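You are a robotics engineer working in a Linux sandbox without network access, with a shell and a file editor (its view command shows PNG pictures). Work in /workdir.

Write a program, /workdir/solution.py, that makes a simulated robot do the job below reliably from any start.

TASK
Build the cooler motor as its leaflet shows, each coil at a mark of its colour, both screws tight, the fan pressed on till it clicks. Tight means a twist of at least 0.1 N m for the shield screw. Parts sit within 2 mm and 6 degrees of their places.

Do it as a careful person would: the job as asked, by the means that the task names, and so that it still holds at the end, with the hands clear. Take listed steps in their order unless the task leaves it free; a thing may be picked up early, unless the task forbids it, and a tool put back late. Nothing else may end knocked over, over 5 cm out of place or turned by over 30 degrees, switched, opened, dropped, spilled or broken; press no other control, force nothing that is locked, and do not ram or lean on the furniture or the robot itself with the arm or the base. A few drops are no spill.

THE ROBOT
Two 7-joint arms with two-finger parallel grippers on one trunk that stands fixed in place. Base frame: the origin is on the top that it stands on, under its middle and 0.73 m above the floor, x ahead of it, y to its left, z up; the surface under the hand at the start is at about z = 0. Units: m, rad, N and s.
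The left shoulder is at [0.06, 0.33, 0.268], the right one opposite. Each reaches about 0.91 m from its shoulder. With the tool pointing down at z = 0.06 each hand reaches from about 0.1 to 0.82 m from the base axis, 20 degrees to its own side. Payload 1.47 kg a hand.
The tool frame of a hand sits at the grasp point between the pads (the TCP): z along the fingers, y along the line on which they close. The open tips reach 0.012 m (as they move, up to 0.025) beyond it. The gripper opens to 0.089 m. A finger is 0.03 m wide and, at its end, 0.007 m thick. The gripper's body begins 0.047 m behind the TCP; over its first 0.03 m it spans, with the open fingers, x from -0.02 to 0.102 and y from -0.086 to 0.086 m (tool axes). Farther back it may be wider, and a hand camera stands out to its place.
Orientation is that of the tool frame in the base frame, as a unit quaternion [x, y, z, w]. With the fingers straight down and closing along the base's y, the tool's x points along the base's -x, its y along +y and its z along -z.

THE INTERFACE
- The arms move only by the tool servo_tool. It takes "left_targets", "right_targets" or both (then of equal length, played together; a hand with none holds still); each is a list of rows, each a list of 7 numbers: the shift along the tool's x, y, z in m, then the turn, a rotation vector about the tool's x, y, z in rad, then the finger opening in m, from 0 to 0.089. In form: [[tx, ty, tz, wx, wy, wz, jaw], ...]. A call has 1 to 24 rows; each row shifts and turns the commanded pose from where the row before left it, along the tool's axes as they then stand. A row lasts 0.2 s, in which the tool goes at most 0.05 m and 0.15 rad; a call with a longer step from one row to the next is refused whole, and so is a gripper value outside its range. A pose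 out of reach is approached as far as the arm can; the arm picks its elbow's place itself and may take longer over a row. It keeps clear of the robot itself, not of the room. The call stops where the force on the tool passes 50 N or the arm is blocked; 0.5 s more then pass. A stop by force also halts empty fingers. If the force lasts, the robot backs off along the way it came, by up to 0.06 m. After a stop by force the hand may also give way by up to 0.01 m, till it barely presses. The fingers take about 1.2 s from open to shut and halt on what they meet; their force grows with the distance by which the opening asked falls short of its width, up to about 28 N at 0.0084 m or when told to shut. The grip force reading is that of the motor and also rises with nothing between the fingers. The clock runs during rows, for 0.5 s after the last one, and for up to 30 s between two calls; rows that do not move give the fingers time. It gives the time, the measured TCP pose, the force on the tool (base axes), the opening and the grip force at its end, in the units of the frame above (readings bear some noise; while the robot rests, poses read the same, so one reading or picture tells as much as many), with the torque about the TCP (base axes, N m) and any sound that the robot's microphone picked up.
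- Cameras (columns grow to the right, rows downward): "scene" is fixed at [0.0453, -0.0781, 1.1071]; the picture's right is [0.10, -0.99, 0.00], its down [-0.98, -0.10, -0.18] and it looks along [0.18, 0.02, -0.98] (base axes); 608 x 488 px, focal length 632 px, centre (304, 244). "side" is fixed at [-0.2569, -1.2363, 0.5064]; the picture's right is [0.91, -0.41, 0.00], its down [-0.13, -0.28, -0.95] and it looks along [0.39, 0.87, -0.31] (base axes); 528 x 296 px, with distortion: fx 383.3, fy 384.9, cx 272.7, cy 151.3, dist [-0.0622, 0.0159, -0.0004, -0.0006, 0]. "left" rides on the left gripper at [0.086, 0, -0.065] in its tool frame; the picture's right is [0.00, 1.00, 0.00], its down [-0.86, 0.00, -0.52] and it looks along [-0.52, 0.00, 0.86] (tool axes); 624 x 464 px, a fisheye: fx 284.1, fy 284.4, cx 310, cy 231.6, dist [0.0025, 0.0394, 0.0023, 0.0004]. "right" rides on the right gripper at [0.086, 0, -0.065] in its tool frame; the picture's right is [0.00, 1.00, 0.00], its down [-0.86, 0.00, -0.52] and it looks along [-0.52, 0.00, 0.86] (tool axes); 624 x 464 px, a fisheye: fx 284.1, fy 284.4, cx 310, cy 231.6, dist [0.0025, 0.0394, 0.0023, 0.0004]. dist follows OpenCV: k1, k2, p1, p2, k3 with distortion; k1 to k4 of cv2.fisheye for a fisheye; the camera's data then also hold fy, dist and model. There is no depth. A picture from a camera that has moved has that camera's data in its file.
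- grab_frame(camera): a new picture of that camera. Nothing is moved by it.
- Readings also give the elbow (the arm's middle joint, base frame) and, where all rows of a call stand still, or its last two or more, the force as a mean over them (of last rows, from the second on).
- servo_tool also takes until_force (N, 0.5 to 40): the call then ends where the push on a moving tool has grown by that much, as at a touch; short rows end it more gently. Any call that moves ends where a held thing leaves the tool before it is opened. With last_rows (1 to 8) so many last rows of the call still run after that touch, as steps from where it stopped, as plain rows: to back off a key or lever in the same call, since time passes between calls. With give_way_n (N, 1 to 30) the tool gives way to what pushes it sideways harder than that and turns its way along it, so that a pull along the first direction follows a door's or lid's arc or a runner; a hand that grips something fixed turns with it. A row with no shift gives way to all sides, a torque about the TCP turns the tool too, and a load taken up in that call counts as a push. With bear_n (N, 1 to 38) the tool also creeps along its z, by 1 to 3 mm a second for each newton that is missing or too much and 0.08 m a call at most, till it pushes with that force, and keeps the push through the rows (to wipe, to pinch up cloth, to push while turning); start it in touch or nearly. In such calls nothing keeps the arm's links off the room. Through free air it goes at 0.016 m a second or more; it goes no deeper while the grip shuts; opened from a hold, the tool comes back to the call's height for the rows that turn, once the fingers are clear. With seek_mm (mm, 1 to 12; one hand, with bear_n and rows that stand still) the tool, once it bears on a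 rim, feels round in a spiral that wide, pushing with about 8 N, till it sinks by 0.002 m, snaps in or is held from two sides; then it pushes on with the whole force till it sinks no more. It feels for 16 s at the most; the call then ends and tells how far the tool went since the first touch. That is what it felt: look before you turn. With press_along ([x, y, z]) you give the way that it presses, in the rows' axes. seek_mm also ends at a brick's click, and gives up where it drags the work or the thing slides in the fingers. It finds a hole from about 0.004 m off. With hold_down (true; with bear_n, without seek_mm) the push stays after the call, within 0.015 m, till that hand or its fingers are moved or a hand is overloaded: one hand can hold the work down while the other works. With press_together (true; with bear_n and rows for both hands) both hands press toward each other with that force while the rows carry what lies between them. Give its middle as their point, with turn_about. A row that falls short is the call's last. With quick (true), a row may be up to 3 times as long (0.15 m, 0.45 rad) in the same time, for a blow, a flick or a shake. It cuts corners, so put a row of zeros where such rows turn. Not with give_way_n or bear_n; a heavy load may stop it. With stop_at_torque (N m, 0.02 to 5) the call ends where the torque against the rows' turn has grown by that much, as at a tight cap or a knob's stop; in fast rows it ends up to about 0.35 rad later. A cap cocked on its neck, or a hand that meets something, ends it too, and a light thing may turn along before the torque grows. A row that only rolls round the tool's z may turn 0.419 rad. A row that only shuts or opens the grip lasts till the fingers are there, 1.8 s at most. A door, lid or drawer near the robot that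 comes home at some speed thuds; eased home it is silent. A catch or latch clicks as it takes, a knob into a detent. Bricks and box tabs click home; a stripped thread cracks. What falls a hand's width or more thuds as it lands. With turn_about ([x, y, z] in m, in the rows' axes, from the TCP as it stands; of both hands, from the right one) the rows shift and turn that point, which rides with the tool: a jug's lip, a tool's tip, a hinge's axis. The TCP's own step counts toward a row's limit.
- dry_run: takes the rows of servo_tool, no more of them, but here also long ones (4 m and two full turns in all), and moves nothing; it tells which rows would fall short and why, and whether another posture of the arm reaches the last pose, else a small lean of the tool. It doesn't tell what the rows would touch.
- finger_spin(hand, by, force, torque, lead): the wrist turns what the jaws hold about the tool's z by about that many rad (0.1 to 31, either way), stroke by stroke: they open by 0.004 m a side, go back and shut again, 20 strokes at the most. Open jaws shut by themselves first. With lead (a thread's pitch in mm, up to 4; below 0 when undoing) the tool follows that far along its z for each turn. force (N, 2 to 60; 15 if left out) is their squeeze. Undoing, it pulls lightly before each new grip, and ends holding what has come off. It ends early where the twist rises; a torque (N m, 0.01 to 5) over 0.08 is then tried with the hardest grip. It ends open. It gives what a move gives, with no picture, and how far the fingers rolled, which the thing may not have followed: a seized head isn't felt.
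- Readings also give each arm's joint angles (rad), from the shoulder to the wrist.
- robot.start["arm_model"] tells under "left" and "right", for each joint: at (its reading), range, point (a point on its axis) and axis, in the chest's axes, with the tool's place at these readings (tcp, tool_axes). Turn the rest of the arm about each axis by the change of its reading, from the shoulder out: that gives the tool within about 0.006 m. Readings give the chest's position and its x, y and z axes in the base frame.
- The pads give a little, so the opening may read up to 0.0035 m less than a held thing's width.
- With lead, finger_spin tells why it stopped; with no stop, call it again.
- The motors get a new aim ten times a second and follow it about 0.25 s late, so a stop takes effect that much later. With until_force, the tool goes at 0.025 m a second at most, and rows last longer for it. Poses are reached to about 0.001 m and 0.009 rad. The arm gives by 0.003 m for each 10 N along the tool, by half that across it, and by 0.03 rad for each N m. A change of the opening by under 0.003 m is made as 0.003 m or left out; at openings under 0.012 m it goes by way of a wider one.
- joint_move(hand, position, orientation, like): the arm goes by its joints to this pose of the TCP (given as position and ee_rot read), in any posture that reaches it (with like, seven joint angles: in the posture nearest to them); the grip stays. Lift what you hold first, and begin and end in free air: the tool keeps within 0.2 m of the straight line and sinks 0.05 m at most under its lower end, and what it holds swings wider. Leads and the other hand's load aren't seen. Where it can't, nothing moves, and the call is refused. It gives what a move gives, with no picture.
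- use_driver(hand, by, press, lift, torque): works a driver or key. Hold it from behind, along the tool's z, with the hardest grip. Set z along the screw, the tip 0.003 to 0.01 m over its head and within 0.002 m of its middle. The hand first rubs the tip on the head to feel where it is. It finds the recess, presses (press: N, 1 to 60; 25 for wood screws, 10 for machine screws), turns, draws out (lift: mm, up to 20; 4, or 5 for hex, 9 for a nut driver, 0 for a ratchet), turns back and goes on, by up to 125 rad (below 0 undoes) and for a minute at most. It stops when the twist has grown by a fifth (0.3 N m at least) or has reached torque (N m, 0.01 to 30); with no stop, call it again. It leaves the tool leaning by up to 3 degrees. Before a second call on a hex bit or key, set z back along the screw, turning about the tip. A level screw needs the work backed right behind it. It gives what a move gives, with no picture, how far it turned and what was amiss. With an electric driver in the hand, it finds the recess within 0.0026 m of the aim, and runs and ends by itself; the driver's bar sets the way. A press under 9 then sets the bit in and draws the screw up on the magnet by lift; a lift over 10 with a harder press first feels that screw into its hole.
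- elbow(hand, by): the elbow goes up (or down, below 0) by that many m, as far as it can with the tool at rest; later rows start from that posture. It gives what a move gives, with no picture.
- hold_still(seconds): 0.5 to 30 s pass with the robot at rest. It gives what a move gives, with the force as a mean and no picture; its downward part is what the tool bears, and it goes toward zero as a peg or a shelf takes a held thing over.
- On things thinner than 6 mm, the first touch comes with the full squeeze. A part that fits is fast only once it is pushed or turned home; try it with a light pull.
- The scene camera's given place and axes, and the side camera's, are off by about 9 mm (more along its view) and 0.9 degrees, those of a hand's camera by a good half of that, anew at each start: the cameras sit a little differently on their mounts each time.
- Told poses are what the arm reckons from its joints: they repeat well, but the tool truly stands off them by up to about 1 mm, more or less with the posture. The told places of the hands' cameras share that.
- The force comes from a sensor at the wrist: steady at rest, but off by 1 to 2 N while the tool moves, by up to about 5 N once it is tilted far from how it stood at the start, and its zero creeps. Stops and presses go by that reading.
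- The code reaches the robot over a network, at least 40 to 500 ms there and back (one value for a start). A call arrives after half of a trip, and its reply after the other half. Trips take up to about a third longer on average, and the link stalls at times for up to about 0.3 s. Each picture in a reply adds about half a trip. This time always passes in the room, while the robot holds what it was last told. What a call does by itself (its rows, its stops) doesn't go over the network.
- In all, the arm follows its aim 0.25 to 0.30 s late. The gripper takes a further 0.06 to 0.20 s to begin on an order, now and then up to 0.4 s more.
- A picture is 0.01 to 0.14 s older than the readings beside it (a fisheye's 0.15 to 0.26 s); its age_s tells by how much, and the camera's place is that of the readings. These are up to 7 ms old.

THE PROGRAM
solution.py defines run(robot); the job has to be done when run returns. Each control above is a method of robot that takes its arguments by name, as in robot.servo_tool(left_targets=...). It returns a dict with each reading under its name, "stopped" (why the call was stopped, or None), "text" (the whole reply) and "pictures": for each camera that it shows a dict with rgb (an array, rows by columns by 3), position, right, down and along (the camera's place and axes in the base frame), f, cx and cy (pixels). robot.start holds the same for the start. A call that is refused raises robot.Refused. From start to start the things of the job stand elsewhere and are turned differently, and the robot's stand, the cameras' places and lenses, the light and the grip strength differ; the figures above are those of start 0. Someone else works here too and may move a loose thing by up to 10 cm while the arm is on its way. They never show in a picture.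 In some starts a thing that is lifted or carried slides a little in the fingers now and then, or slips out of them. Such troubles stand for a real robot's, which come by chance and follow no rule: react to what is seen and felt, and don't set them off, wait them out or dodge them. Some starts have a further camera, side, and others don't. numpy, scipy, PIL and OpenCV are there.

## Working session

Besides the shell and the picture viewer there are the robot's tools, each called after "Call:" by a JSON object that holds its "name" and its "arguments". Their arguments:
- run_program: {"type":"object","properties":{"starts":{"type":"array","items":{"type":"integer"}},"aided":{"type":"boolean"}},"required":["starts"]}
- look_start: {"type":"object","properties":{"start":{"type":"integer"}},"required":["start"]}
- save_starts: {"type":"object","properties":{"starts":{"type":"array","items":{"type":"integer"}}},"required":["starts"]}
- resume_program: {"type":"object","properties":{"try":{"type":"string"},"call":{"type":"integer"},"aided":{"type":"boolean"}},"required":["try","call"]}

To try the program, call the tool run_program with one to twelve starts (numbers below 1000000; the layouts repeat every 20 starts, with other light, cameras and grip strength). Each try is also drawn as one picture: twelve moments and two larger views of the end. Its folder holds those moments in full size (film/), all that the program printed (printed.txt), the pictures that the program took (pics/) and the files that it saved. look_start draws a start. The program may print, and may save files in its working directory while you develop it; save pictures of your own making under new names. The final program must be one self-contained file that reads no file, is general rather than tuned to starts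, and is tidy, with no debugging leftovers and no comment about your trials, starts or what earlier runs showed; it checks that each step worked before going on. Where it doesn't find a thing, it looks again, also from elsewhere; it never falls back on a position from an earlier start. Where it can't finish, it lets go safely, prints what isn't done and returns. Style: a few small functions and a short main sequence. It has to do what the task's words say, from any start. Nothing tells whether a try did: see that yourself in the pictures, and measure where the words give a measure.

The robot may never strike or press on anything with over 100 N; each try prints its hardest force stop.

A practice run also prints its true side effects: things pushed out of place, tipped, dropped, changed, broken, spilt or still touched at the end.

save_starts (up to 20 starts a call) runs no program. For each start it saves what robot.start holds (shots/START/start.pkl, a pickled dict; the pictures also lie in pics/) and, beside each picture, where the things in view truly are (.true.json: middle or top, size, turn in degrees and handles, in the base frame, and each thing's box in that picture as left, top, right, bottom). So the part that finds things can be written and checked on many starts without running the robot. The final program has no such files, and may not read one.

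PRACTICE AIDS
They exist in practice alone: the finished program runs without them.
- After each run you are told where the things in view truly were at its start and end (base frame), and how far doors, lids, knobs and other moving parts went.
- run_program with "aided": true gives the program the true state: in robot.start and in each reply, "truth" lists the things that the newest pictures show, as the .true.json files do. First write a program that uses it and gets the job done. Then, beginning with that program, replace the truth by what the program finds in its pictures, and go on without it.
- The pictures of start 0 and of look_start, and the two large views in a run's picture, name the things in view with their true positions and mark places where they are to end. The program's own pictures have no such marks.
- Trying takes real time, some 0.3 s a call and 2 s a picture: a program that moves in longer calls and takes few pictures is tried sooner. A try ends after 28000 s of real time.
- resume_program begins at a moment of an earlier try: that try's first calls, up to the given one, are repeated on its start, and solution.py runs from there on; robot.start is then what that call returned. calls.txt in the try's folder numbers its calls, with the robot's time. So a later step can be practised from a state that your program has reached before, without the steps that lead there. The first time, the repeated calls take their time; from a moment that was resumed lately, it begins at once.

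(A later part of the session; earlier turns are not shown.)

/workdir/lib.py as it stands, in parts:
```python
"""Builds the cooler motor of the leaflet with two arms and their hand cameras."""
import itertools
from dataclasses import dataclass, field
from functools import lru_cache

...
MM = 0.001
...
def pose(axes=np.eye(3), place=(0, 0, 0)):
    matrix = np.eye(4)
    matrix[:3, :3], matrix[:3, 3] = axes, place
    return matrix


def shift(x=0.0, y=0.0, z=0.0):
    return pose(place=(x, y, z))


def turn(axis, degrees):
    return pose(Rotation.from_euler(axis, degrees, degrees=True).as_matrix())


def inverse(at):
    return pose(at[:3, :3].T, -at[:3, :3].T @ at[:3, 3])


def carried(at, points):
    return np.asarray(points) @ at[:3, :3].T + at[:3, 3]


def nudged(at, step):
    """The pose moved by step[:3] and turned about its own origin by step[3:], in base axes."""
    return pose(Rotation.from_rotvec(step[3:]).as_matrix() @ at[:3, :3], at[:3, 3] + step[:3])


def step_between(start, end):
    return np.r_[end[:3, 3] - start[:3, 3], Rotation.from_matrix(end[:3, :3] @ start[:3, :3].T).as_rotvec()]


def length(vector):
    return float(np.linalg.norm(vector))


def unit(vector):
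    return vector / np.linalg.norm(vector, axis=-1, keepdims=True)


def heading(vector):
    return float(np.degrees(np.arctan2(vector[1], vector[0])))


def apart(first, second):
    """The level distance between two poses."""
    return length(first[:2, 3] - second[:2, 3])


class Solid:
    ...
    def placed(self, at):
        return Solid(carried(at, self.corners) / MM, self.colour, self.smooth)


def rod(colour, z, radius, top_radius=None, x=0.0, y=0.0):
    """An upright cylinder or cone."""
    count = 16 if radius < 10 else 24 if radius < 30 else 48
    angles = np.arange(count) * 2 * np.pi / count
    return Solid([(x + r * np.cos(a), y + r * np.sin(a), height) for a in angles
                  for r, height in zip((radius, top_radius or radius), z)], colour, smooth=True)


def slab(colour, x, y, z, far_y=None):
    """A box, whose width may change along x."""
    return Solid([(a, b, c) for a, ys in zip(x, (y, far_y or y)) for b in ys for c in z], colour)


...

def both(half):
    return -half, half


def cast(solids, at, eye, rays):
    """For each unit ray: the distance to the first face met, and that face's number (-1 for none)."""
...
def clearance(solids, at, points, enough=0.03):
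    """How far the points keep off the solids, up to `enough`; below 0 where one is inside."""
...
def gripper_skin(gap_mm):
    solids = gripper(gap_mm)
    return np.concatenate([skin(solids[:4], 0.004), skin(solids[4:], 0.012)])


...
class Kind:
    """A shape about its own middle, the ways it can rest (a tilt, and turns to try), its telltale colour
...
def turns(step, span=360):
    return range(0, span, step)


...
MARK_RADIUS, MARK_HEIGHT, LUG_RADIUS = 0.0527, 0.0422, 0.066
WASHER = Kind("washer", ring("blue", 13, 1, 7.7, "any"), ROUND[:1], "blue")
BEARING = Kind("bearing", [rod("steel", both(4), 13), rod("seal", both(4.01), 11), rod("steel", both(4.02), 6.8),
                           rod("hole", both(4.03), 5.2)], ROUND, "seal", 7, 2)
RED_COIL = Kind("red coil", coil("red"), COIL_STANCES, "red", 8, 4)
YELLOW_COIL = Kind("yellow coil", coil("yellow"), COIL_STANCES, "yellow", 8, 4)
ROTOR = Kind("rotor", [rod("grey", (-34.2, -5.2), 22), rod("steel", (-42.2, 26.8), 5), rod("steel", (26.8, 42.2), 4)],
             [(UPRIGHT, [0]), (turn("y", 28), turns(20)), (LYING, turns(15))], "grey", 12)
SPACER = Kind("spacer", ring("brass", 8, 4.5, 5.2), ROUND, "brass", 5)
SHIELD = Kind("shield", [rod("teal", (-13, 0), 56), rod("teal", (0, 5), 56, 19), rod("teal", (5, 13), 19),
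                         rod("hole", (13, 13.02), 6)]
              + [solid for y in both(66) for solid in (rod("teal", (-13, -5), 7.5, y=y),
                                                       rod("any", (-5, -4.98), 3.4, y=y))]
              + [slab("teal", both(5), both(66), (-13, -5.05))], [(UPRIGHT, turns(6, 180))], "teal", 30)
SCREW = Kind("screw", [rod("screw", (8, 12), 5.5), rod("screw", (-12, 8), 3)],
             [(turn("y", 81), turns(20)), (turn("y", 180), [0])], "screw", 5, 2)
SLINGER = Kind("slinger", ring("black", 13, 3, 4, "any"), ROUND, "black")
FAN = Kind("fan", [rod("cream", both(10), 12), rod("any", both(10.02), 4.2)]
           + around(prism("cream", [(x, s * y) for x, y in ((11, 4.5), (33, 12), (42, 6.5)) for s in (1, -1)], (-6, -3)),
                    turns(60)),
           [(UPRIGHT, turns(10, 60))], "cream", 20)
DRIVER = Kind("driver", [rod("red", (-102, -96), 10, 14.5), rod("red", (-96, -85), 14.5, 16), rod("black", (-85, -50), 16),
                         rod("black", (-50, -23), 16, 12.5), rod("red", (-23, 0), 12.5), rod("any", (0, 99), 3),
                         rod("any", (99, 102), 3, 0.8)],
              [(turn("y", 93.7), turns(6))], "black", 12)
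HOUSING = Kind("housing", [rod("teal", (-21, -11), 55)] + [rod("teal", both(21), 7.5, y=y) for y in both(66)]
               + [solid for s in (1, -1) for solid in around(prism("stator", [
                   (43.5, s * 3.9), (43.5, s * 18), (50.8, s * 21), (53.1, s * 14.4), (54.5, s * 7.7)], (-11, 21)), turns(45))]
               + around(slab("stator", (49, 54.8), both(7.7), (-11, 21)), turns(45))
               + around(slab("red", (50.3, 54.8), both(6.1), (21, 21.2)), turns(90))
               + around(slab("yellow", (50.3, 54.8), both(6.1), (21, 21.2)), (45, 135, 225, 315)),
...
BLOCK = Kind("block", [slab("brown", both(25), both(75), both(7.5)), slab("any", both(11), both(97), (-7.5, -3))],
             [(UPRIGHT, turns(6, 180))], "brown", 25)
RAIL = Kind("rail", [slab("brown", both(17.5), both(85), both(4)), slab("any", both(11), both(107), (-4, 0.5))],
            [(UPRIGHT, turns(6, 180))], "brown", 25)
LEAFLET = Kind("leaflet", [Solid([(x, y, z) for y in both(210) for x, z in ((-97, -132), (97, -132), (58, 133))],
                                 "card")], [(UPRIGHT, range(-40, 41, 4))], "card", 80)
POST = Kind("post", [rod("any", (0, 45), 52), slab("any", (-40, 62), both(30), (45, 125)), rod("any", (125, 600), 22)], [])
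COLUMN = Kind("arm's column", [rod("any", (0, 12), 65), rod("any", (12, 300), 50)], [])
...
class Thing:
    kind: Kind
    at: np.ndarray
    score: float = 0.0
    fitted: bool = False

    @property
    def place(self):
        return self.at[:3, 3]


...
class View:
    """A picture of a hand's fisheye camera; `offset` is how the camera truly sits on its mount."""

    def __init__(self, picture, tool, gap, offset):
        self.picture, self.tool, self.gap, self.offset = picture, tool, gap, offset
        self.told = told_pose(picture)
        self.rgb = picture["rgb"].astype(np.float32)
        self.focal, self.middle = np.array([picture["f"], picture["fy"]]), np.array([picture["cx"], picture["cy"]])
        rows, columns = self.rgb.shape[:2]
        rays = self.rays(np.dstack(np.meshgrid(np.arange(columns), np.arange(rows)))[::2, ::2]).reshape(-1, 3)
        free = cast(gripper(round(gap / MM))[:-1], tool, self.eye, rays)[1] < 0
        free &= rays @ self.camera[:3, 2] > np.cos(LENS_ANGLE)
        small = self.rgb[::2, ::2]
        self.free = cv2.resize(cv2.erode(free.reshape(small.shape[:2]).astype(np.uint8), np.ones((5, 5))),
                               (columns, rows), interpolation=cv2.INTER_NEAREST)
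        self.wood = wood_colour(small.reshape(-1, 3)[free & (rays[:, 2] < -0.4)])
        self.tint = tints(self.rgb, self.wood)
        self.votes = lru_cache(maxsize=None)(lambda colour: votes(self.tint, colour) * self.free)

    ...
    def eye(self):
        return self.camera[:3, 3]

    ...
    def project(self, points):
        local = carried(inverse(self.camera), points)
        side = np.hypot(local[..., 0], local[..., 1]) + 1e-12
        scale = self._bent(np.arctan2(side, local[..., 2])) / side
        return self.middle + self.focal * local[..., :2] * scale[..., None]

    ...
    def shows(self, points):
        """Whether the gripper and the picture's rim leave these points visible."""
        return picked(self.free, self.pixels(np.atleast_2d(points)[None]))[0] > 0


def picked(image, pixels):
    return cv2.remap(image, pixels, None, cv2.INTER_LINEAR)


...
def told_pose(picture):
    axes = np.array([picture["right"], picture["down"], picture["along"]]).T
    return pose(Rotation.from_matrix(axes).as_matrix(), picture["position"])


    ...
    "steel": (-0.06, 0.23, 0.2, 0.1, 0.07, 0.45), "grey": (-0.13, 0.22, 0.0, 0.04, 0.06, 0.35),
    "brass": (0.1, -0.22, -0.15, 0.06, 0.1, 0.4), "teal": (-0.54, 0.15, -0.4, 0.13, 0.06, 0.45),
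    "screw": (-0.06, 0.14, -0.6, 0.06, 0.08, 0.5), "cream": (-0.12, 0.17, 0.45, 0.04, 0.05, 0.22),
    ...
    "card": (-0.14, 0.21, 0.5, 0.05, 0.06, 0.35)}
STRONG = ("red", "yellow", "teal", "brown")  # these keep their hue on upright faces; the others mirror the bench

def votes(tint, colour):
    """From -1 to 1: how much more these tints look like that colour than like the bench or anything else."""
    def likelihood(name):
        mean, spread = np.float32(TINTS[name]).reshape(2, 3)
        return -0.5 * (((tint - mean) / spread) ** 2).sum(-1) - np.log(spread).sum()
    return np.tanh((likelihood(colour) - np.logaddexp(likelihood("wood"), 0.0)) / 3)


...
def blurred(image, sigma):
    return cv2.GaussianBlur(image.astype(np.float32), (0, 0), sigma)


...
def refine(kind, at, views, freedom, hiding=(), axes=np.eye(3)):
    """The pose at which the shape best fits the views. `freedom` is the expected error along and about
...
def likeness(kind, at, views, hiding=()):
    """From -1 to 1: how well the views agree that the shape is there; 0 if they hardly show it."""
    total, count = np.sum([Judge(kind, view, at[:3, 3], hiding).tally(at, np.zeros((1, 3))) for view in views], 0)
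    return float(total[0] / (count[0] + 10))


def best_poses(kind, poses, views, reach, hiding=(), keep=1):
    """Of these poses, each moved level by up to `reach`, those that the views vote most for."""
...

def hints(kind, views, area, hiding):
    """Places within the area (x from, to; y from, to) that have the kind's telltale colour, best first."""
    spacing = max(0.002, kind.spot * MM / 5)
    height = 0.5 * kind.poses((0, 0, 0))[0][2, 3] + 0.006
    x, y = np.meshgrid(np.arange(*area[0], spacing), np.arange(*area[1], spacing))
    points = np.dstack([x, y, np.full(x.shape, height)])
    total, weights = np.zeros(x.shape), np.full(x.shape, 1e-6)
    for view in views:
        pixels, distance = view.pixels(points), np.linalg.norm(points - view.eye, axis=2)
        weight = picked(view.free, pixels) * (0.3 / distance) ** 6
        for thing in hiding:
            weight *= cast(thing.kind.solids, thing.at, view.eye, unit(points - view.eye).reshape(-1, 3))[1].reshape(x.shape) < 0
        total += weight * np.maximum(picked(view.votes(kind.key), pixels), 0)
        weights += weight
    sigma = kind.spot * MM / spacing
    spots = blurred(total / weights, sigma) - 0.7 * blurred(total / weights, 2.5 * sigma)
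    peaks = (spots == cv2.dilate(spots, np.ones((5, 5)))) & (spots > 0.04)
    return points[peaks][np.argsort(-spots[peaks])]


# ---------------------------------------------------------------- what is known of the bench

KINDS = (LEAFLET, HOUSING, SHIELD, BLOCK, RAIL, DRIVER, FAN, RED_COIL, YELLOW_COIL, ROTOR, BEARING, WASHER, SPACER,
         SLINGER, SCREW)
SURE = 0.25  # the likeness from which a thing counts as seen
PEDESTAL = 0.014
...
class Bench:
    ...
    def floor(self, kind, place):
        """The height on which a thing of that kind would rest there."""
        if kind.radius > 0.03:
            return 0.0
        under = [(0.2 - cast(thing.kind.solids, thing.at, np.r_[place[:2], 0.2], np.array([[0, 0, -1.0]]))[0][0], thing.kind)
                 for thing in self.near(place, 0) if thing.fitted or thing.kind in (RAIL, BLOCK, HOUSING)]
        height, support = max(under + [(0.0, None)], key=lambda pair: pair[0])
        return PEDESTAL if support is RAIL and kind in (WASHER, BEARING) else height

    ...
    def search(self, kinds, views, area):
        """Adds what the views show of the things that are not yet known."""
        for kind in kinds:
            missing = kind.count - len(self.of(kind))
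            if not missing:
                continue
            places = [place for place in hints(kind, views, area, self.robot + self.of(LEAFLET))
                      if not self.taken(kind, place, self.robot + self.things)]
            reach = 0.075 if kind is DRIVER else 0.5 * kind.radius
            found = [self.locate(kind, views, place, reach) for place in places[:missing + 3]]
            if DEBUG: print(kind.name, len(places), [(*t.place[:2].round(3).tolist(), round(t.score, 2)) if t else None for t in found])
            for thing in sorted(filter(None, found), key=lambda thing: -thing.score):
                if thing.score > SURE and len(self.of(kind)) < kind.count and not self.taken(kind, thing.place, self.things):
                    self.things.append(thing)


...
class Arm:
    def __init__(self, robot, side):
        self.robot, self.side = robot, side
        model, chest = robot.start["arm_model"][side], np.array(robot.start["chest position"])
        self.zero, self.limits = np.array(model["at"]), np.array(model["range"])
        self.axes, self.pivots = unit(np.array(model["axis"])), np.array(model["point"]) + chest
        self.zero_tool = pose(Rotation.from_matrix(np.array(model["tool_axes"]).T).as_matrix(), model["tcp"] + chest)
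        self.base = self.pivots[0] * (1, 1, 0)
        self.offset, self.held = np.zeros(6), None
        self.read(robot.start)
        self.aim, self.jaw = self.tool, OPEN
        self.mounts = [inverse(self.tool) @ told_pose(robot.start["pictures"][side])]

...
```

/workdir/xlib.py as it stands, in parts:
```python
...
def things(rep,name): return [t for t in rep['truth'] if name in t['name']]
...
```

View /workdir/v/a.jpg

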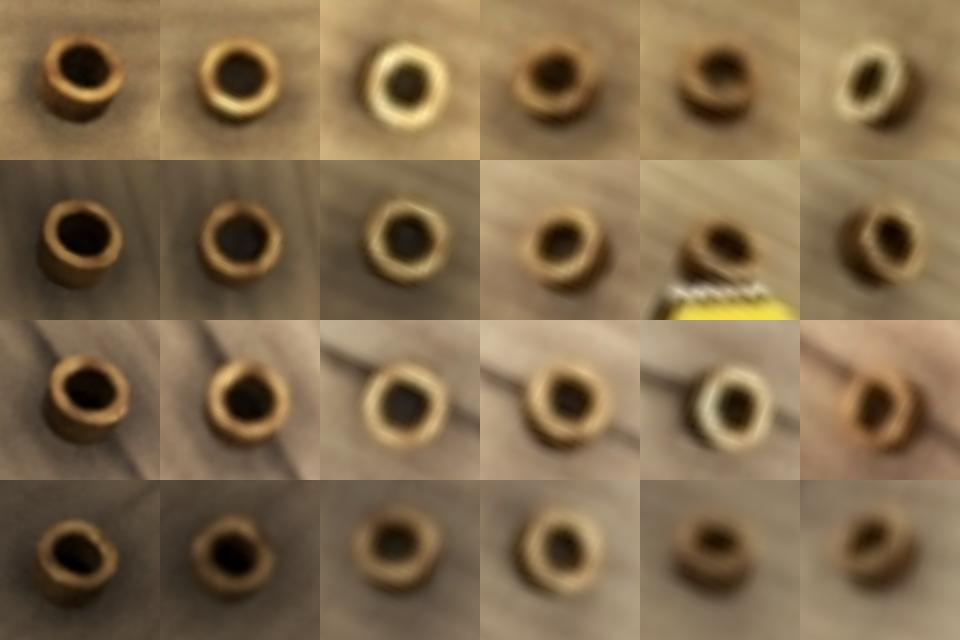

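```bash
cd /workdir; python3 - <<'E'
import re
def sub(f,a,b):
    s=open(f).read(); assert s.count(a)==1,(f,a,s.count(a)); open(f,'w').write(s.replace(a,b))
f='src/a_geometry.py'
sub(f,'''def both(half):''','''def tube(start, end, radius):
    """A cylinder round the line between two points in m, reaching a little past both."""
    axes = Rotation.align_vectors([end - start], [(0, 0, 1)])[0].as_matrix()
    return rod("any", (-0.6 * radius, length(end - start) / MM + 0.6 * radius), radius).placed(pose(axes, start))


def both(half):''')
sub(f,'from dataclasses import dataclass, field\n','from dataclasses import dataclass\n')
sub(f,'import itertools\n','')
f='src/b_things.py'
sub(f,'''RAIL = Kind("rail", [slab("brown", both(17.5), both(85), both(4)), slab("any", both(11), both(107), (-4, 0.5))],
''','''RAIL = Kind("rail", [slab("brown", both(17.5), both(85), both(4)), slab("any", both(11), both(107), (-4, 0.5))]
            + [rod("any", (4, 10), 11, y=y) for y in (-55.5, 0, 55.5)],
''')
sub(f,'''    score: float = 0.0
    fitted: bool = False
''','''    score: float = 0.0
    fitted: bool = False  # a part of the motor by now
''')
f='src/c_vision.py'
sub(f,'''`offset` is how the camera truly sits on its mount."""

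    def __init__(self, picture, tool, gap, offset):
        self.picture, self.tool, self.gap, self.offset = picture, tool, gap, offset''','''`offset` is how the camera truly sits on its mount,
    `links` are the solids of the arms that may be in the way."""

    def __init__(self, picture, tool, gap, offset, links=()):
        self.picture, self.tool, self.offset = picture, tool, offset''')
sub(f,'''        free &= rays @''','''        free &= cast(links, np.eye(4), self.eye, rays)[1] < 0
        free &= rays @''')
sub(f,'"brass": (0.1, -0.22, -0.15, 0.06, 0.1, 0.4)','"brass": (0.11, -0.24, -0.5, 0.08, 0.12, 0.65)')
sub(f,'STRONG = ("red", "yellow", "teal", "brown")','STRONG = ("red", "yellow", "teal", "brown", "brass")')
s=open(f).read(); i=s.index('def hints(')
s=s[:i]+'''def hints(kind, views, area, hiding):
    """Places within the area (x from, to; y from, to) that have the kind's telltale colour and bare bench
    nearby, best first."""
    spacing = max(0.002, kind.spot * MM / 5)
    height = 0.5 * kind.poses((0, 0, 0))[0][2, 3] + 0.006
    x, y = np.meshgrid(np.arange(*area[0], spacing), np.arange(*area[1], spacing))
    grid, sums = np.dstack([x, y, np.full(x.shape, height)]), np.zeros((3, *x.shape))
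    for view in views:
        rows = np.abs(y[:, 0] - view.eye[1]) < 0.25 + view.eye[2] / 2
        if not rows.any():
            continue
        rays = grid[rows] - view.eye
        pixels = view.pixels(grid[rows])
        weight = picked(view.free, pixels) * (0.3 / np.linalg.norm(rays, axis=2)) ** 6
        for thing in hiding:
            weight *= cast(thing.kind.solids, thing.at, view.eye, unit(rays).reshape(-1, 3))[1].reshape(weight.shape) < 0
        sums[:, rows] += weight * np.array([np.maximum(picked(view.votes(kind.key), pixels), 0),
                                            picked(view.votes("wood"), pixels) > -0.2, np.ones(weight.shape)])
    colour, wood = sums[:2] / (sums[2] + 1e-6)
    sigma = kind.spot * MM / spacing
    spots = blurred(colour, sigma) - 0.7 * blurred(colour, 2.5 * sigma)
    peaks = (spots == cv2.dilate(spots, np.ones((5, 5)))) & (spots > 0.04)
    peaks &= blurred(wood, (0.02 + kind.radius / 2) / spacing) > 0.1
    return grid[peaks][np.argsort(-spots[peaks])]
'''
open(f,'w').write(s)
E
cat > src/d_arm.py <<'E'


# ---------------------------------------------------------------- the arms

OPEN, LONGEST_STRETCH = 0.089, 0.635


class Trouble(Exception):
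    """A step did not go as planned and has to be tried anew."""


def tool_down(place, camera_heading, pitch=0.0):
    """Fingers down, the camera on the side of that heading; pitch swings the fingers toward the camera's side."""
    return shift(*place) @ turn("z", camera_heading) @ turn("x", 180) @ turn("y", pitch)


class Arm:
    """One arm: `tool` is where it stands, `aim` where it was told to, `grasp` the held thing's pose in the tool."""

    def __init__(self, robot, side):
        self.robot, self.side = robot, side
        model, chest = robot.start["arm_model"][side], np.array(robot.start["chest position"])
        self.zero, self.limits = np.array(model["at"]), np.array(model["range"])
        self.axes, self.pivots = unit(np.array(model["axis"])), np.array(model["point"]) + chest
        self.zero_tool = pose(Rotation.from_matrix(np.array(model["tool_axes"]).T).as_matrix(), model["tcp"] + chest)
        self.base = self.pivots[0] * (1, 1, 0)
        self.offset, self.held, self.grasp, self.parked, self.mounts = np.zeros(6), None, None, False, []
        self.read(robot.start)
        self.aim, self.jaw = self.tool, OPEN

    def read(self, reply):
        self.tool = pose(Rotation.from_quat(reply[f"{self.side}_ee_rot"]).as_matrix(), reply[f"{self.side}_position"])
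        self.gap, self.angles = reply[f"{self.side}_finger_gap"], np.array(reply[f"{self.side}_joint angles"])
        if self.held:
            self.held.at = self.tool @ self.grasp
            if self.gap < 0.003 or "left the tool" in (reply["stopped"] or ""):
                lost, self.held, self.aim = self.held, None, self.tool
                lost.score = 0.0
                raise Trouble(f"the {lost.kind.name} slipped out")
        return reply

    def view(self, picture, links):
        """The view for a picture just taken; the camera's told place is steadier than the tool's."""
        self.mounts.append(inverse(self.tool) @ told_pose(picture))
        mount = np.mean(self.mounts, axis=0)
        self.mount = pose(Rotation.from_matrix(mount[:3, :3]).as_matrix(), mount[:3, 3])
        return View(picture, told_pose(picture) @ inverse(self.mount), self.gap, self.offset, links)

    def outline(self):
        """Points of the gripper and its load, in the tool frame."""
        hand = gripper_skin(round(max(self.gap, self.jaw) / MM))
        return np.r_[hand, carried(self.grasp, self.held.kind.corners)] if self.held else hand

    def links(self, with_hand):
        pivots = self.chain(self.angles[None])[1][0]
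        line = [self.base, pivots[1], pivots[3], pivots[4]]
        hand = [tube(pivots[4], self.tool[:3, 3], 110)] if with_hand else []
        return [tube(a, b, radius) for a, b, radius in zip(line, line[1:], (52, 65, 65))] + hand

    def chain(self, angles):
        """For rows of joint angles: the tool poses, a point on each joint's axis, and these axes."""
        at, pivots, axes = np.tile(np.eye(4), (len(angles), 1, 1)), [], []
        for pivot, axis, change in zip(self.pivots, self.axes, (angles - self.zero).T):
            pivots.append(at[:, :3, :3] @ pivot + at[:, :3, 3])
            axes.append(at[:, :3, :3] @ axis)
            joint = np.tile(np.eye(4), (len(angles), 1, 1))
            joint[:, :3, :3] = Rotation.from_rotvec(change[:, None] * axis).as_matrix()
            joint[:, :3, 3] = pivot - joint[:, :3, :3] @ pivot
            at = at @ joint
        return at @ self.zero_tool, np.stack(pivots, 1), np.stack(axes, 1)

    def postures(self, tools):
        """Joint angles for each tool pose, and how awkward they are (infinite where out of reach)."""
        tools = np.array(tools)
        wrists = tools[:, :3, 3] - 0.25 * tools[:, :3, 2] - self.base
        angles = np.tile([0, 0.2, 0, 1.4, 0, 1.2, 0], (len(tools), 1))
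        angles[:, 0] = np.arctan2(wrists[:, 1], wrists[:, 0]) * self.axes[0, 2]
        at, _, axes = self.chain(angles)
        angles[:, 6] = np.arctan2((np.cross(at[:, :3, 0], tools[:, :3, 0]) * axes[:, 6]).sum(1),
                                  (at[:, :3, 0] * tools[:, :3, 0]).sum(1))
        ease, bounded = np.array([1, 1, 0.15, 1, 1, 1, 1]), [1, 3, 5]
        for _ in range(25):
            at, pivots, axes = self.chain(angles)
            turning = Rotation.from_matrix(tools[:, :3, :3] @ at[:, :3, :3].transpose(0, 2, 1)).as_rotvec()
            error = np.c_[tools[:, :3, 3] - at[:, :3, 3], 0.3 * turning]
            rates = np.concatenate([np.cross(axes, at[:, None, :3, 3] - pivots), 0.3 * axes], 2) * ease[:, None]
            step = (rates @ np.linalg.solve(rates.transpose(0, 2, 1) @ rates + 1e-4 * np.eye(6), error[..., None]))[..., 0]
            angles += ease * step / np.maximum(1, 2 * np.abs(step).max(1, keepdims=True))
            angles[:, bounded] = np.clip(angles[:, bounded], *(self.limits[bounded] + (0.08, -0.08)).T)
        angles = (angles + np.pi) % (2 * np.pi) - np.pi
        spare = np.minimum(angles - self.limits[:, 0], self.limits[:, 1] - angles)
        stretch = np.linalg.norm(pivots[:, 4] - pivots[:, 1], axis=1)
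        cost = (np.abs(angles[:, 2]) + 0.3 * np.abs(angles[:, 4]) + 3 * np.maximum(0.4 - spare, 0).sum(1)
                + 30 * np.maximum(stretch - 0.6, 0) + 0.05 * np.abs(angles[:, 6]))
        reached = (np.linalg.norm(error, axis=1) < 0.001) & (spare.min(1) > 0.07) & (stretch < LONGEST_STRETCH)
        return angles, np.where(reached, cost, np.inf)

    def short_of(self, tool):
        return length(step_between(self.tool, tool) * (1, 1, 1, 0.1, 0.1, 0.1))

    def jump(self, tool, angles):
        """Goes there by the joints; False if the robot finds no way."""
        try:
            self.read(self.robot.joint_move(
                hand=self.side, position=tool[:3, 3].tolist(), like=np.clip(angles, *self.limits.T).tolist(),
                orientation=Rotation.from_matrix(tool[:3, :3]).as_quat().tolist()))
        except self.robot.Refused:
            return False
        arrived = self.short_of(tool) < 0.004
        self.aim, self.parked = tool if arrived else self.tool, False
        return arrived

    def rows(self, rows, **options):
        targets = [[*map(float, row), float(self.jaw)] for row in rows]
        return self.read(self.robot.servo_tool(**{f"{self.side}_targets": targets}, **options))

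    def feel(self, tool, force=3, pace=0.002):
        """Goes there in a straight line at `pace` m a row till it meets that force; gives the way left."""
        whole = step_between(self.aim, tool)
        count = int(max(length(whole[:3]) / pace, length(whole[3:]) / 0.14)) + 1
        way = [nudged(self.aim, whole * index / count) for index in range(count + 1)]
        for first in range(0, count, 24):
            part = way[first:first + 25]
            stopped = self.rows([step_between(np.eye(4), inverse(a) @ b) for a, b in zip(part, part[1:])],
                                **{"until_force": force} if force else {})["stopped"]
            self.aim = part[-1]
            if stopped:
                along = unit(whole[:3] + 1e-9)
                on_line = shift(*along * (along @ (self.tool - self.aim)[:3, 3])) @ self.aim
                self.aim = on_line if "row's line" in stopped else self.tool
                break
        return self.short_of(tool)

    def slide(self, tool, force=None):
        """Goes there in a straight line that should be free."""
        if self.feel(tool, force, pace=0.025) > 0.004:
            raise Trouble(f"the {self.side} hand was held up")

    def rise(self, height):
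        self.feel(shift(z=height) @ self.aim, force=None, pace=0.02)

    def grip(self, opening):
        if opening != self.jaw:
            self.jaw = min(opening, OPEN)
            self.rows([np.zeros(6)])

    def bear(self, way, force, **options):
        """Presses along a way in base axes."""
        reply = self.rows([np.zeros(6)] * 8, bear_n=force, press_along=(way @ self.tool[:3, :3]).tolist(), **options)
        self.aim = self.tool
        return reply
E
git status 2>/dev/null | head -1; mv src/e_arm.py old_e_arm.py; mv src/d_bench.py src/e_bench.py
cat > src/e_bench.py <<'E'


# ---------------------------------------------------------------- what is known of the bench

KINDS = (LEAFLET, HOUSING, SHIELD, BLOCK, RAIL, DRIVER, FAN, RED_COIL, YELLOW_COIL, ROTOR, BEARING, WASHER, SPACER,
         SLINGER, SCREW)
SURE = 0.25  # the likeness from which a thing counts as seen
PEDESTAL = 0.014


def nearest_views(views, place, count):
    shown = [view for view in views if view.shows(place)[0]]
    return sorted(shown, key=lambda view: length(view.eye - place) ** 2 / (view.eye[2] - place[2]))[:count]


def square(place, reach):
    return [(middle - reach, middle + reach) for middle in place[:2]]


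class Bench:
    """The arms and the things seen so far. A thing with a score of 0 has gone from its place."""

    def __init__(self, robot):
        self.robot, self.arms = robot, [Arm(robot, side) for side in ("left", "right")]
        self.stands = [Thing(POST, np.eye(4), 1)] + [Thing(COLUMN, shift(*arm.base), 1) for arm in self.arms]
        self.things, self.area = [], ((-0.02, 0.72), (-0.6, 0.3))

    def other(self, arm):
        return self.arms[1 - self.arms.index(arm)]

    def look(self, arm, reply=None):
        reply = reply or self.robot.grab_frame(camera=arm.side)
        return arm.view(reply["pictures"][arm.side], arm.links(False) + self.other(arm).links(True))

    def of(self, kind):
        return [thing for thing in self.things if thing.kind is kind]

    def near(self, place, reach, but=None):
        return [thing for thing in self.stands + self.things
                if thing is not but and thing.score and length(thing.place[:2] - place[:2]) < thing.kind.radius + reach]

    def room(self, tool, points, but=None):
        """How far these points of the tool keep off all things."""
        points = carried(tool, points)
        return min([0.03] + [clearance(thing.kind.solids, thing.at, points) for thing in self.near(tool[:3, 3], 0.25, but)])

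    def floor(self, kind, place):
        """The height on which a thing of that kind would rest there."""
        if kind.radius > 0.03:
            return 0.0
        under = [(0.2 - cast(thing.kind.solids, thing.at, np.r_[place[:2], 0.2], np.array([[0, 0, -1.0]]))[0][0], thing.kind)
                 for thing in self.near(place, 0) if thing.fitted or thing.kind in (RAIL, BLOCK)]
        height, support = max(under + [(0.0, None)], key=lambda pair: pair[0])
        return PEDESTAL if support is RAIL and kind in (WASHER, BEARING) else height

    def locate(self, kind, views, place, reach, but=None):
        """The likeliest thing of that kind near a place, if any."""
        views = nearest_views(views, place, 3)
        if not views:
            return None
        hiding, found = self.near(place, 0.08, but), []
        for at in best_poses(kind, kind.poses(place, self.floor(kind, place)), views[:2], reach, hiding, keep=2):
            if likeness(kind, at, views[:2], hiding) > 0.3 * SURE:
                at = refine(kind, at, views[:2], (4, 4, 0.1, 0.01, 0.01, 10), hiding)
                found.append(Thing(kind, at, likeness(kind, at, views, hiding)))
        return max(found, key=lambda thing: thing.score, default=None)

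    def taken(self, kind, place):
        """Whether a known thing, and not one that could carry this kind, is at that place."""
        return any(clearance(thing.kind.solids, thing.at, place[None]) < 0.001
                   or length(thing.place - place) < min(0.5 * max(kind.radius, thing.kind.radius), thing.kind.radius)
                   for thing in self.near(place, 0.05)
                   if thing.kind.key not in ("teal", "brown") or thing.kind.key == kind.key)

    def search(self, kinds, views, area):
        """Adds what the views show of the things that are not yet known."""
        for kind in kinds:
            missing = kind.count - len(self.of(kind))
            if not missing:
                continue
            places = [place for place in hints(kind, views, area, self.stands + self.of(LEAFLET))
                      if not self.taken(kind, place)]
            found = []
            for place in places[:missing + 5]:
                if sum(thing.score > 2 * SURE for thing in found) < missing:
                    thing = self.locate(kind, views, place, 0.075 if kind is DRIVER else 0.5 * kind.radius)
                    if thing and all(apart(thing.at, twin.at) > 0.5 * kind.radius for twin in found):
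                        found.append(thing)
            note(kind.name, len(places), [(*t.place[:2].round(3).tolist(), round(t.score, 2)) for t in found])
            for thing in sorted(found, key=lambda thing: -thing.score):
                if thing.score > SURE and len(self.of(kind)) < kind.count and not self.taken(kind, thing.place):
                    self.things.append(thing)

    def track(self, thing, views, freedom):
        """The thing's pose in these views, or None where the newest does not show it about there."""
        kind, hiding = thing.kind, self.near(thing.place, 0.12, thing)
        voted = best_poses(kind, [thing.at], views[-1:], 0.015, hiding)[0]
        at = refine(kind, thing.at, views, freedom, hiding)
        scores = [likeness(kind, pose, views[-1:], hiding) for pose in (at, voted)]
        note("track", kind.name, np.round(scores, 2), (step_between(thing.at, at) * (1e3, 1e3, 1e3, 57, 57, 57)).round(1),
             round(apart(at, voted) * 1e3, 1))
        return at if scores[0] > 0.6 * SURE and (apart(at, voted) < 0.004 or scores[0] > 0.85 * scores[1]) else None

    def track_loose(self, thing, views):
        tilt = 0.01 if abs(thing.at[2, 2]) > 0.99 else 5
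        at = self.track(thing, views, (3, 3, 1 if len(views) > 1 else 0.1, tilt, tilt, 8))
        if at is None:
            thing.score = 0.0
            raise Trouble(f"the {thing.kind.name} is not where it was")
        thing.at = at

    def part(self, kind):
        return next((thing for thing in self.of(kind) if thing.fitted), None)

    def track_motor(self, views):
        """Follows the motor, which stands loose, by its housing or by its shield once that is on."""
        lead = self.part(SHIELD) or self.part(HOUSING)
        at = self.track(lead, views, (2, 2, 1 if len(views) > 1 else 0.1, 0.01, 0.01, 3))
        moved = at is None
        if moved:
            at = self.whereabouts(lead, views[-1:])
        change = at @ inverse(lead.at)
        for thing in self.things:
            if thing.fitted:
                thing.at = change @ thing.at
        if moved:
            raise Trouble("the motor has been moved")

    def whereabouts(self, lead, views):
        """The pose of the motor's leading part after the motor has been moved."""
        hiding = [thing for thing in self.near(lead.place, 0.25) if not thing.fitted]
        poses = [lead.at @ turn("z", angle) for angle in range(-90, 90, 6)]
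        at = best_poses(lead.kind, poses, views, 0.11, hiding)[0]
        at = refine(lead.kind, at, views, (4, 4, 0.1, 0.01, 0.01, 8), hiding)
        return at if likeness(lead.kind, at, views, hiding) > 0.5 * SURE else lead.at

    def track_held(self, arm, view):
        """Corrects the held thing's pose in the tool: it may have slid or swung between the pads."""
        thing = arm.held
        at = refine(thing.kind, view.tool @ arm.grasp, [view], (0.6, 0.6, 2, 1.5, 3, 1.5), axes=view.tool[:3, :3])
        note("held", thing.kind.name, round(likeness(thing.kind, at, [view]), 2),
             (step_between(arm.grasp, inverse(view.tool) @ at) * (1e3, 1e3, 1e3, 57, 57, 57)).round(1))
        thing.at, arm.grasp = at, inverse(view.tool) @ at


def note(*words):
    print("   ", *words)
E
cat > src/f_moves.py <<'E'


# ---------------------------------------------------------------- getting about

SAFE_HEIGHT = 0.12


def raised(tool, outline, height=SAFE_HEIGHT):
    """The pose, lifted till the outline is that high."""
    return shift(z=max(height - (outline @ tool[2, :3]).min() - tool[2, 3], 0)) @ tool


def best_tool(bench, arm, tools, outline, hand, but=None, extra=0.0):
    """(cost, index) of the handiest of these poses that the arm reaches from above, with room for the points `hand`."""
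    tools = np.array(tools)
    usable = np.flatnonzero((tools[:, 2, 2] < -0.5) & ((hand @ tools[:, 2, :3].T).min(0) + tools[:, 2, 3] > -0.002))
    best = np.inf, None
    if not len(usable):
        return best
    angles, costs = arm.postures([*tools[usable], *(raised(tool, outline) for tool in tools[usable])])
    low, high = np.split(angles, 2)
    costs = costs.reshape(2, -1).sum(0) + np.broadcast_to(extra, len(tools))[usable]
    costs[np.abs(low - high).max(1) > 1.5] = np.inf
    for cost, index in sorted(zip(costs, usable)):
        if cost >= best[0]:
            break
        room = bench.room(tools[index], hand, but)
        if room > 0.0003:
            best = min(best, (cost + 0.004 / (room + 0.001), index))
    return best


def way_is_free(bench, arm, stops):
    """Whether the hand keeps clear of all things as the joints go evenly through these postures."""
    outline = arm.outline()[::3]
    tools = arm.chain(np.concatenate([np.linspace(a, b, 14)[1:-1] for a, b in zip(stops, stops[1:])]))[0]
    return all(carried(tool, outline)[:, 2].min() > 0.05 and bench.room(tool, outline, arm.held) > 0.012 for tool in tools)


def lift(arm):
    height = raised(arm.aim, arm.outline())[2, 3] - arm.aim[2, 3]
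    if height > 0.005:
        arm.rise(height)


def swing(bench, arm, tool):
    """Lifts the hand and takes it to a pose in free air, if need be by a higher way nearer to its base."""
    lift(arm)
    for share, height in ((None, 0), (1, 0.17), (0.85, 0.22), (0.7, 0.3), (1.2, 0.3)):
        tools = [tool]
        if share:
            middle = arm.chain((arm.angles + arm.postures(tools)[0]) / 2)[0][0]
            middle[:2, 3] = arm.base[:2] + share * (middle[:2, 3] - arm.base[:2])
            tools.insert(0, raised(middle, arm.outline(), height))
        angles, costs = arm.postures(tools)
        if np.isfinite(costs).all() and way_is_free(bench, arm, [arm.angles, *angles]) and all(map(arm.jump, tools, angles)):
            return
    raise Trouble(f"the {arm.side} arm finds no way")


def park(bench, arm):
    """Takes the hand high up and out to its own side."""
    if not arm.parked:
        y = min(1.7 * arm.base[1], bench.area[1][1] + 0.05)
        swing(bench, arm, tool_down((0.32 if abs(y) < 0.5 else 0.24, y, 0.42), np.sign(y) * 30))
        arm.parked = True


def travel(bench, arm, tool):
    park(bench, bench.other(arm))
    swing(bench, arm, tool)


def look_over(bench, arm, tool, place):
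    """Takes the hand above a pose, its camera as nearly over the place as may be; gives the view."""
    outline = arm.outline()
    high = raised(tool, outline, max(SAFE_HEIGHT, place[2] + 0.05))
    aside = (place - (high @ arm.mount)[:3, 3]) * (1, 1, 0)
    tools = [shift(*aside * share) @ high for share in (0, 0.3, 0.6, 1)]
    angles, costs = arm.postures(tools)
    fit = np.isfinite(costs) & (np.abs(angles - angles[0]).max(1) < 1)
    travel(bench, arm, [high, *(tool for tool, good in zip(tools, fit) if good and bench.room(tool, outline, arm.held) > 0.015)][-1])
    return bench.look(arm)


def come_down(arm, tool):
    """Goes level to above the pose and warily down to it."""
    arm.slide(shift(z=max(arm.aim[2, 3] - tool[2, 3], 0)) @ tool)
    arm.slide(tool, force=5)


def viewpoints(arm, place, distance, pitches):
    """Tool poses from which the camera looks at the place."""
    ahead = carried(arm.mount, (0, 0, distance))
    tools = [tool_down((0, 0, 0), angle, pitch) for pitch in pitches for angle in turns(30)]
    return [shift(*(place - carried(tool, ahead))) @ tool for tool in tools]


def look_at(bench, places, distance):
    """Views of these places, each by the arm that gets there best."""
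    hand, rounds, views = gripper_skin(round(OPEN / MM)), [], []
    for place in places:
        options = []
        for arm in bench.arms:
            if not arm.held:
                tools = [raised(tool, hand) for tool in viewpoints(arm, place, distance, (22, 5, 40))]
                cost, index = best_tool(bench, arm, tools, hand, hand, extra=np.repeat((0, 1, 1), 12))
                options.append((cost + 0.3 * arm.parked + length(place - arm.base), arm, tools[index or 0]))
        rounds.append(min(options, key=lambda option: option[0]))
    for cost, arm, tool in sorted(rounds, key=lambda option: (option[1].parked, option[1].side)):
        if np.isfinite(cost):
            arm.grip(OPEN)
            try:
                travel(bench, arm, tool)
            except Trouble:
                continue
            views.append(bench.look(arm))
    return views


def grid(area, spacing):
    """Places that cover the area, row after row."""
    xs, ys = (low + (high - low) * (np.arange(count) + 0.5) / count
              for low, high in area for count in [round((high - low) / spacing)])
    return [np.array([x, y, 0.0]) for row, y in enumerate(ys) for x in xs[::-1 if row % 2 else 1]]


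def calibrate(bench, arm):
    """Finds how the hand's camera truly sits, from the housing's marks seen from several sides."""
    housing, hand = bench.part(HOUSING), arm.outline()
    marks = [(turn("z", angle) @ shift(MARK_RADIUS, 0, 0.0212))[:3, 3] for angle in turns(45)]
    tools = [tool @ shift(y=aside) for distance in (0.2, 0.27) for aside in (0, 0.04, -0.04)
             for tool in viewpoints(arm, housing.place, distance, (0, 20, 35))]
    angles, costs = arm.postures(tools)
    usable = [index for index in np.flatnonzero(costs < costs.min() + 1.5)
              if carried(tools[index], hand)[:, 2].min() > 0.11 and bench.room(tools[index], hand[::4]) > 0.025]
    traits = np.array([[*carried(inverse(tools[index]), housing.place) / 0.1, *tools[index][:2, 1]] for index in usable])
    chosen = [0]
    for _ in range(5):
        chosen.append(np.linalg.norm(traits[:, None] - traits[chosen], axis=2).min(1).argmax())
    views, seen = [], []
    for index in sorted((usable[number] for number in chosen), key=lambda index: angles[index, 6]):
        travel(bench, arm, tools[index])
        view = bench.look(arm)
        at = best_poses(HOUSING, [housing.at @ turn("z", angle) for angle in range(-12, 13, 4)], [view], 0.03)[0]
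        for _ in range(2):
            at = refine(HOUSING, at, [view], (8, 8, 10, 1, 1, 4))
        views.append(view)
        seen.append(view.project(carried(at, marks)))

    def errors(guess):
        arm.offset[:] = guess[:6]
        at = nudged(housing.at, np.r_[guess[6:8], 0, 0, 0, guess[8]])
        return np.r_[np.ravel([view.project(carried(at, marks)) for view in views]) - np.ravel(seen), 30 * guess[:6]]

    fit = least_squares(errors, np.zeros(9), loss="soft_l1", f_scale=0.5, x_scale=0.01)
    misfit = np.median(np.abs(errors(fit.x)))
    note("calibrated", arm.side, fit.x.round(4), round(misfit, 2), np.abs(errors(fit.x)[:-6]).reshape(len(views), -1).mean(1).round(2))
    housing.at = nudged(housing.at, np.r_[fit.x[6:8], 0, 0, 0, fit.x[8]])
    if misfit > 1:
        raise Trouble(f"the {arm.side} camera's pictures disagree")
    return views


def persist(action, *arguments, tries=3):
    """Repeats an action that runs into trouble."""
    for left in reversed(range(tries)):
        try:
            return action(*arguments)
        except Trouble as trouble:
            print(f"{trouble}; trying again" if left else trouble)
            if not left:
                raise


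def survey(bench):
    """Finds the housing, measures the cameras on it and looks over the bench around it."""
    views = [bench.look(arm, bench.robot.start) for arm in bench.arms]
    bench.search((LEAFLET, HOUSING), views, bench.area)
    if not bench.of(HOUSING):
        bench.search((LEAFLET, HOUSING), look_at(bench, grid(((0.2, 0.5), bench.area[1]), 0.3), 0.35), bench.area)
    if not bench.of(HOUSING):
        raise Trouble("the housing is not to be seen")
    housing = bench.of(HOUSING)[0]
    housing.fitted = True
    bench.area = (-0.02, housing.place[0] + 0.3), (housing.place[1] - 0.6, housing.place[1] + 0.56)
    views = [view for arm in bench.arms for view in persist(calibrate, bench, arm)]
    bench.things = [housing]
    bench.search([LEAFLET], views, square(housing.place, 0.45))
    bench.search(KINDS, views + look_at(bench, grid(bench.area, 0.28), 0.31), bench.area)
    return views


def find(bench, kind):
    """Looks for what has gone from its place, and for things of that kind if none is known, in ever wider rounds."""
    for gone in [thing for thing in bench.things if not thing.score]:
        bench.things.remove(gone)
        known, middle = len(bench.things), gone.place * (1, 1, 0)
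        for places in ([middle], grid(square(middle, 0.18), 0.18)):
            if len(bench.things) == known:
                bench.search([gone.kind], look_at(bench, places, 0.25), square(middle, 0.22))
    for spacing, distance in ((0.28, 0.31), (0.17, 0.22)):
        if all(thing.fitted for thing in bench.of(kind)):
            bench.search(KINDS, look_at(bench, grid(bench.area, spacing), distance), bench.area)
    loose = [thing for thing in bench.of(kind) if not thing.fitted]
    if not loose:
        raise Trouble(f"no {kind.name} is to be seen")
    return loose
E
./build.sh; cat > x2.py <<'E'


import pickle,time
np.set_printoptions(precision=4,suppress=True,linewidth=170)
def run(robot):
    B=Bench(robot); t0=time.process_time(); V=[]; look=B.look
    B.look=lambda arm,reply=None:(V.append((arm.side,look(arm,reply),arm.angles,B.other(arm).angles,arm.gap)),V[-1][1])[1]
    survey(B)
    print('cpu',time.process_time()-t0,[(a.side,a.offset) for a in B.arms])
    for t in B.things: print(t.kind.name,t.place,round(heading(t.at[:3,0])),round(t.at[2,2],2),round(t.score,2))
    pickle.dump(([(s,v.picture,v.tool,q,q2,g) for s,v,q,q2,g in V],{a.side:a.offset for a in B.arms},[(t.kind.name,t.at,t.score) for t in B.things]),open('survey.pkl','wb'))
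E
cat lib.py x2.py > solution.py; python3 -c "import solution"
```

```text
(no output)
```

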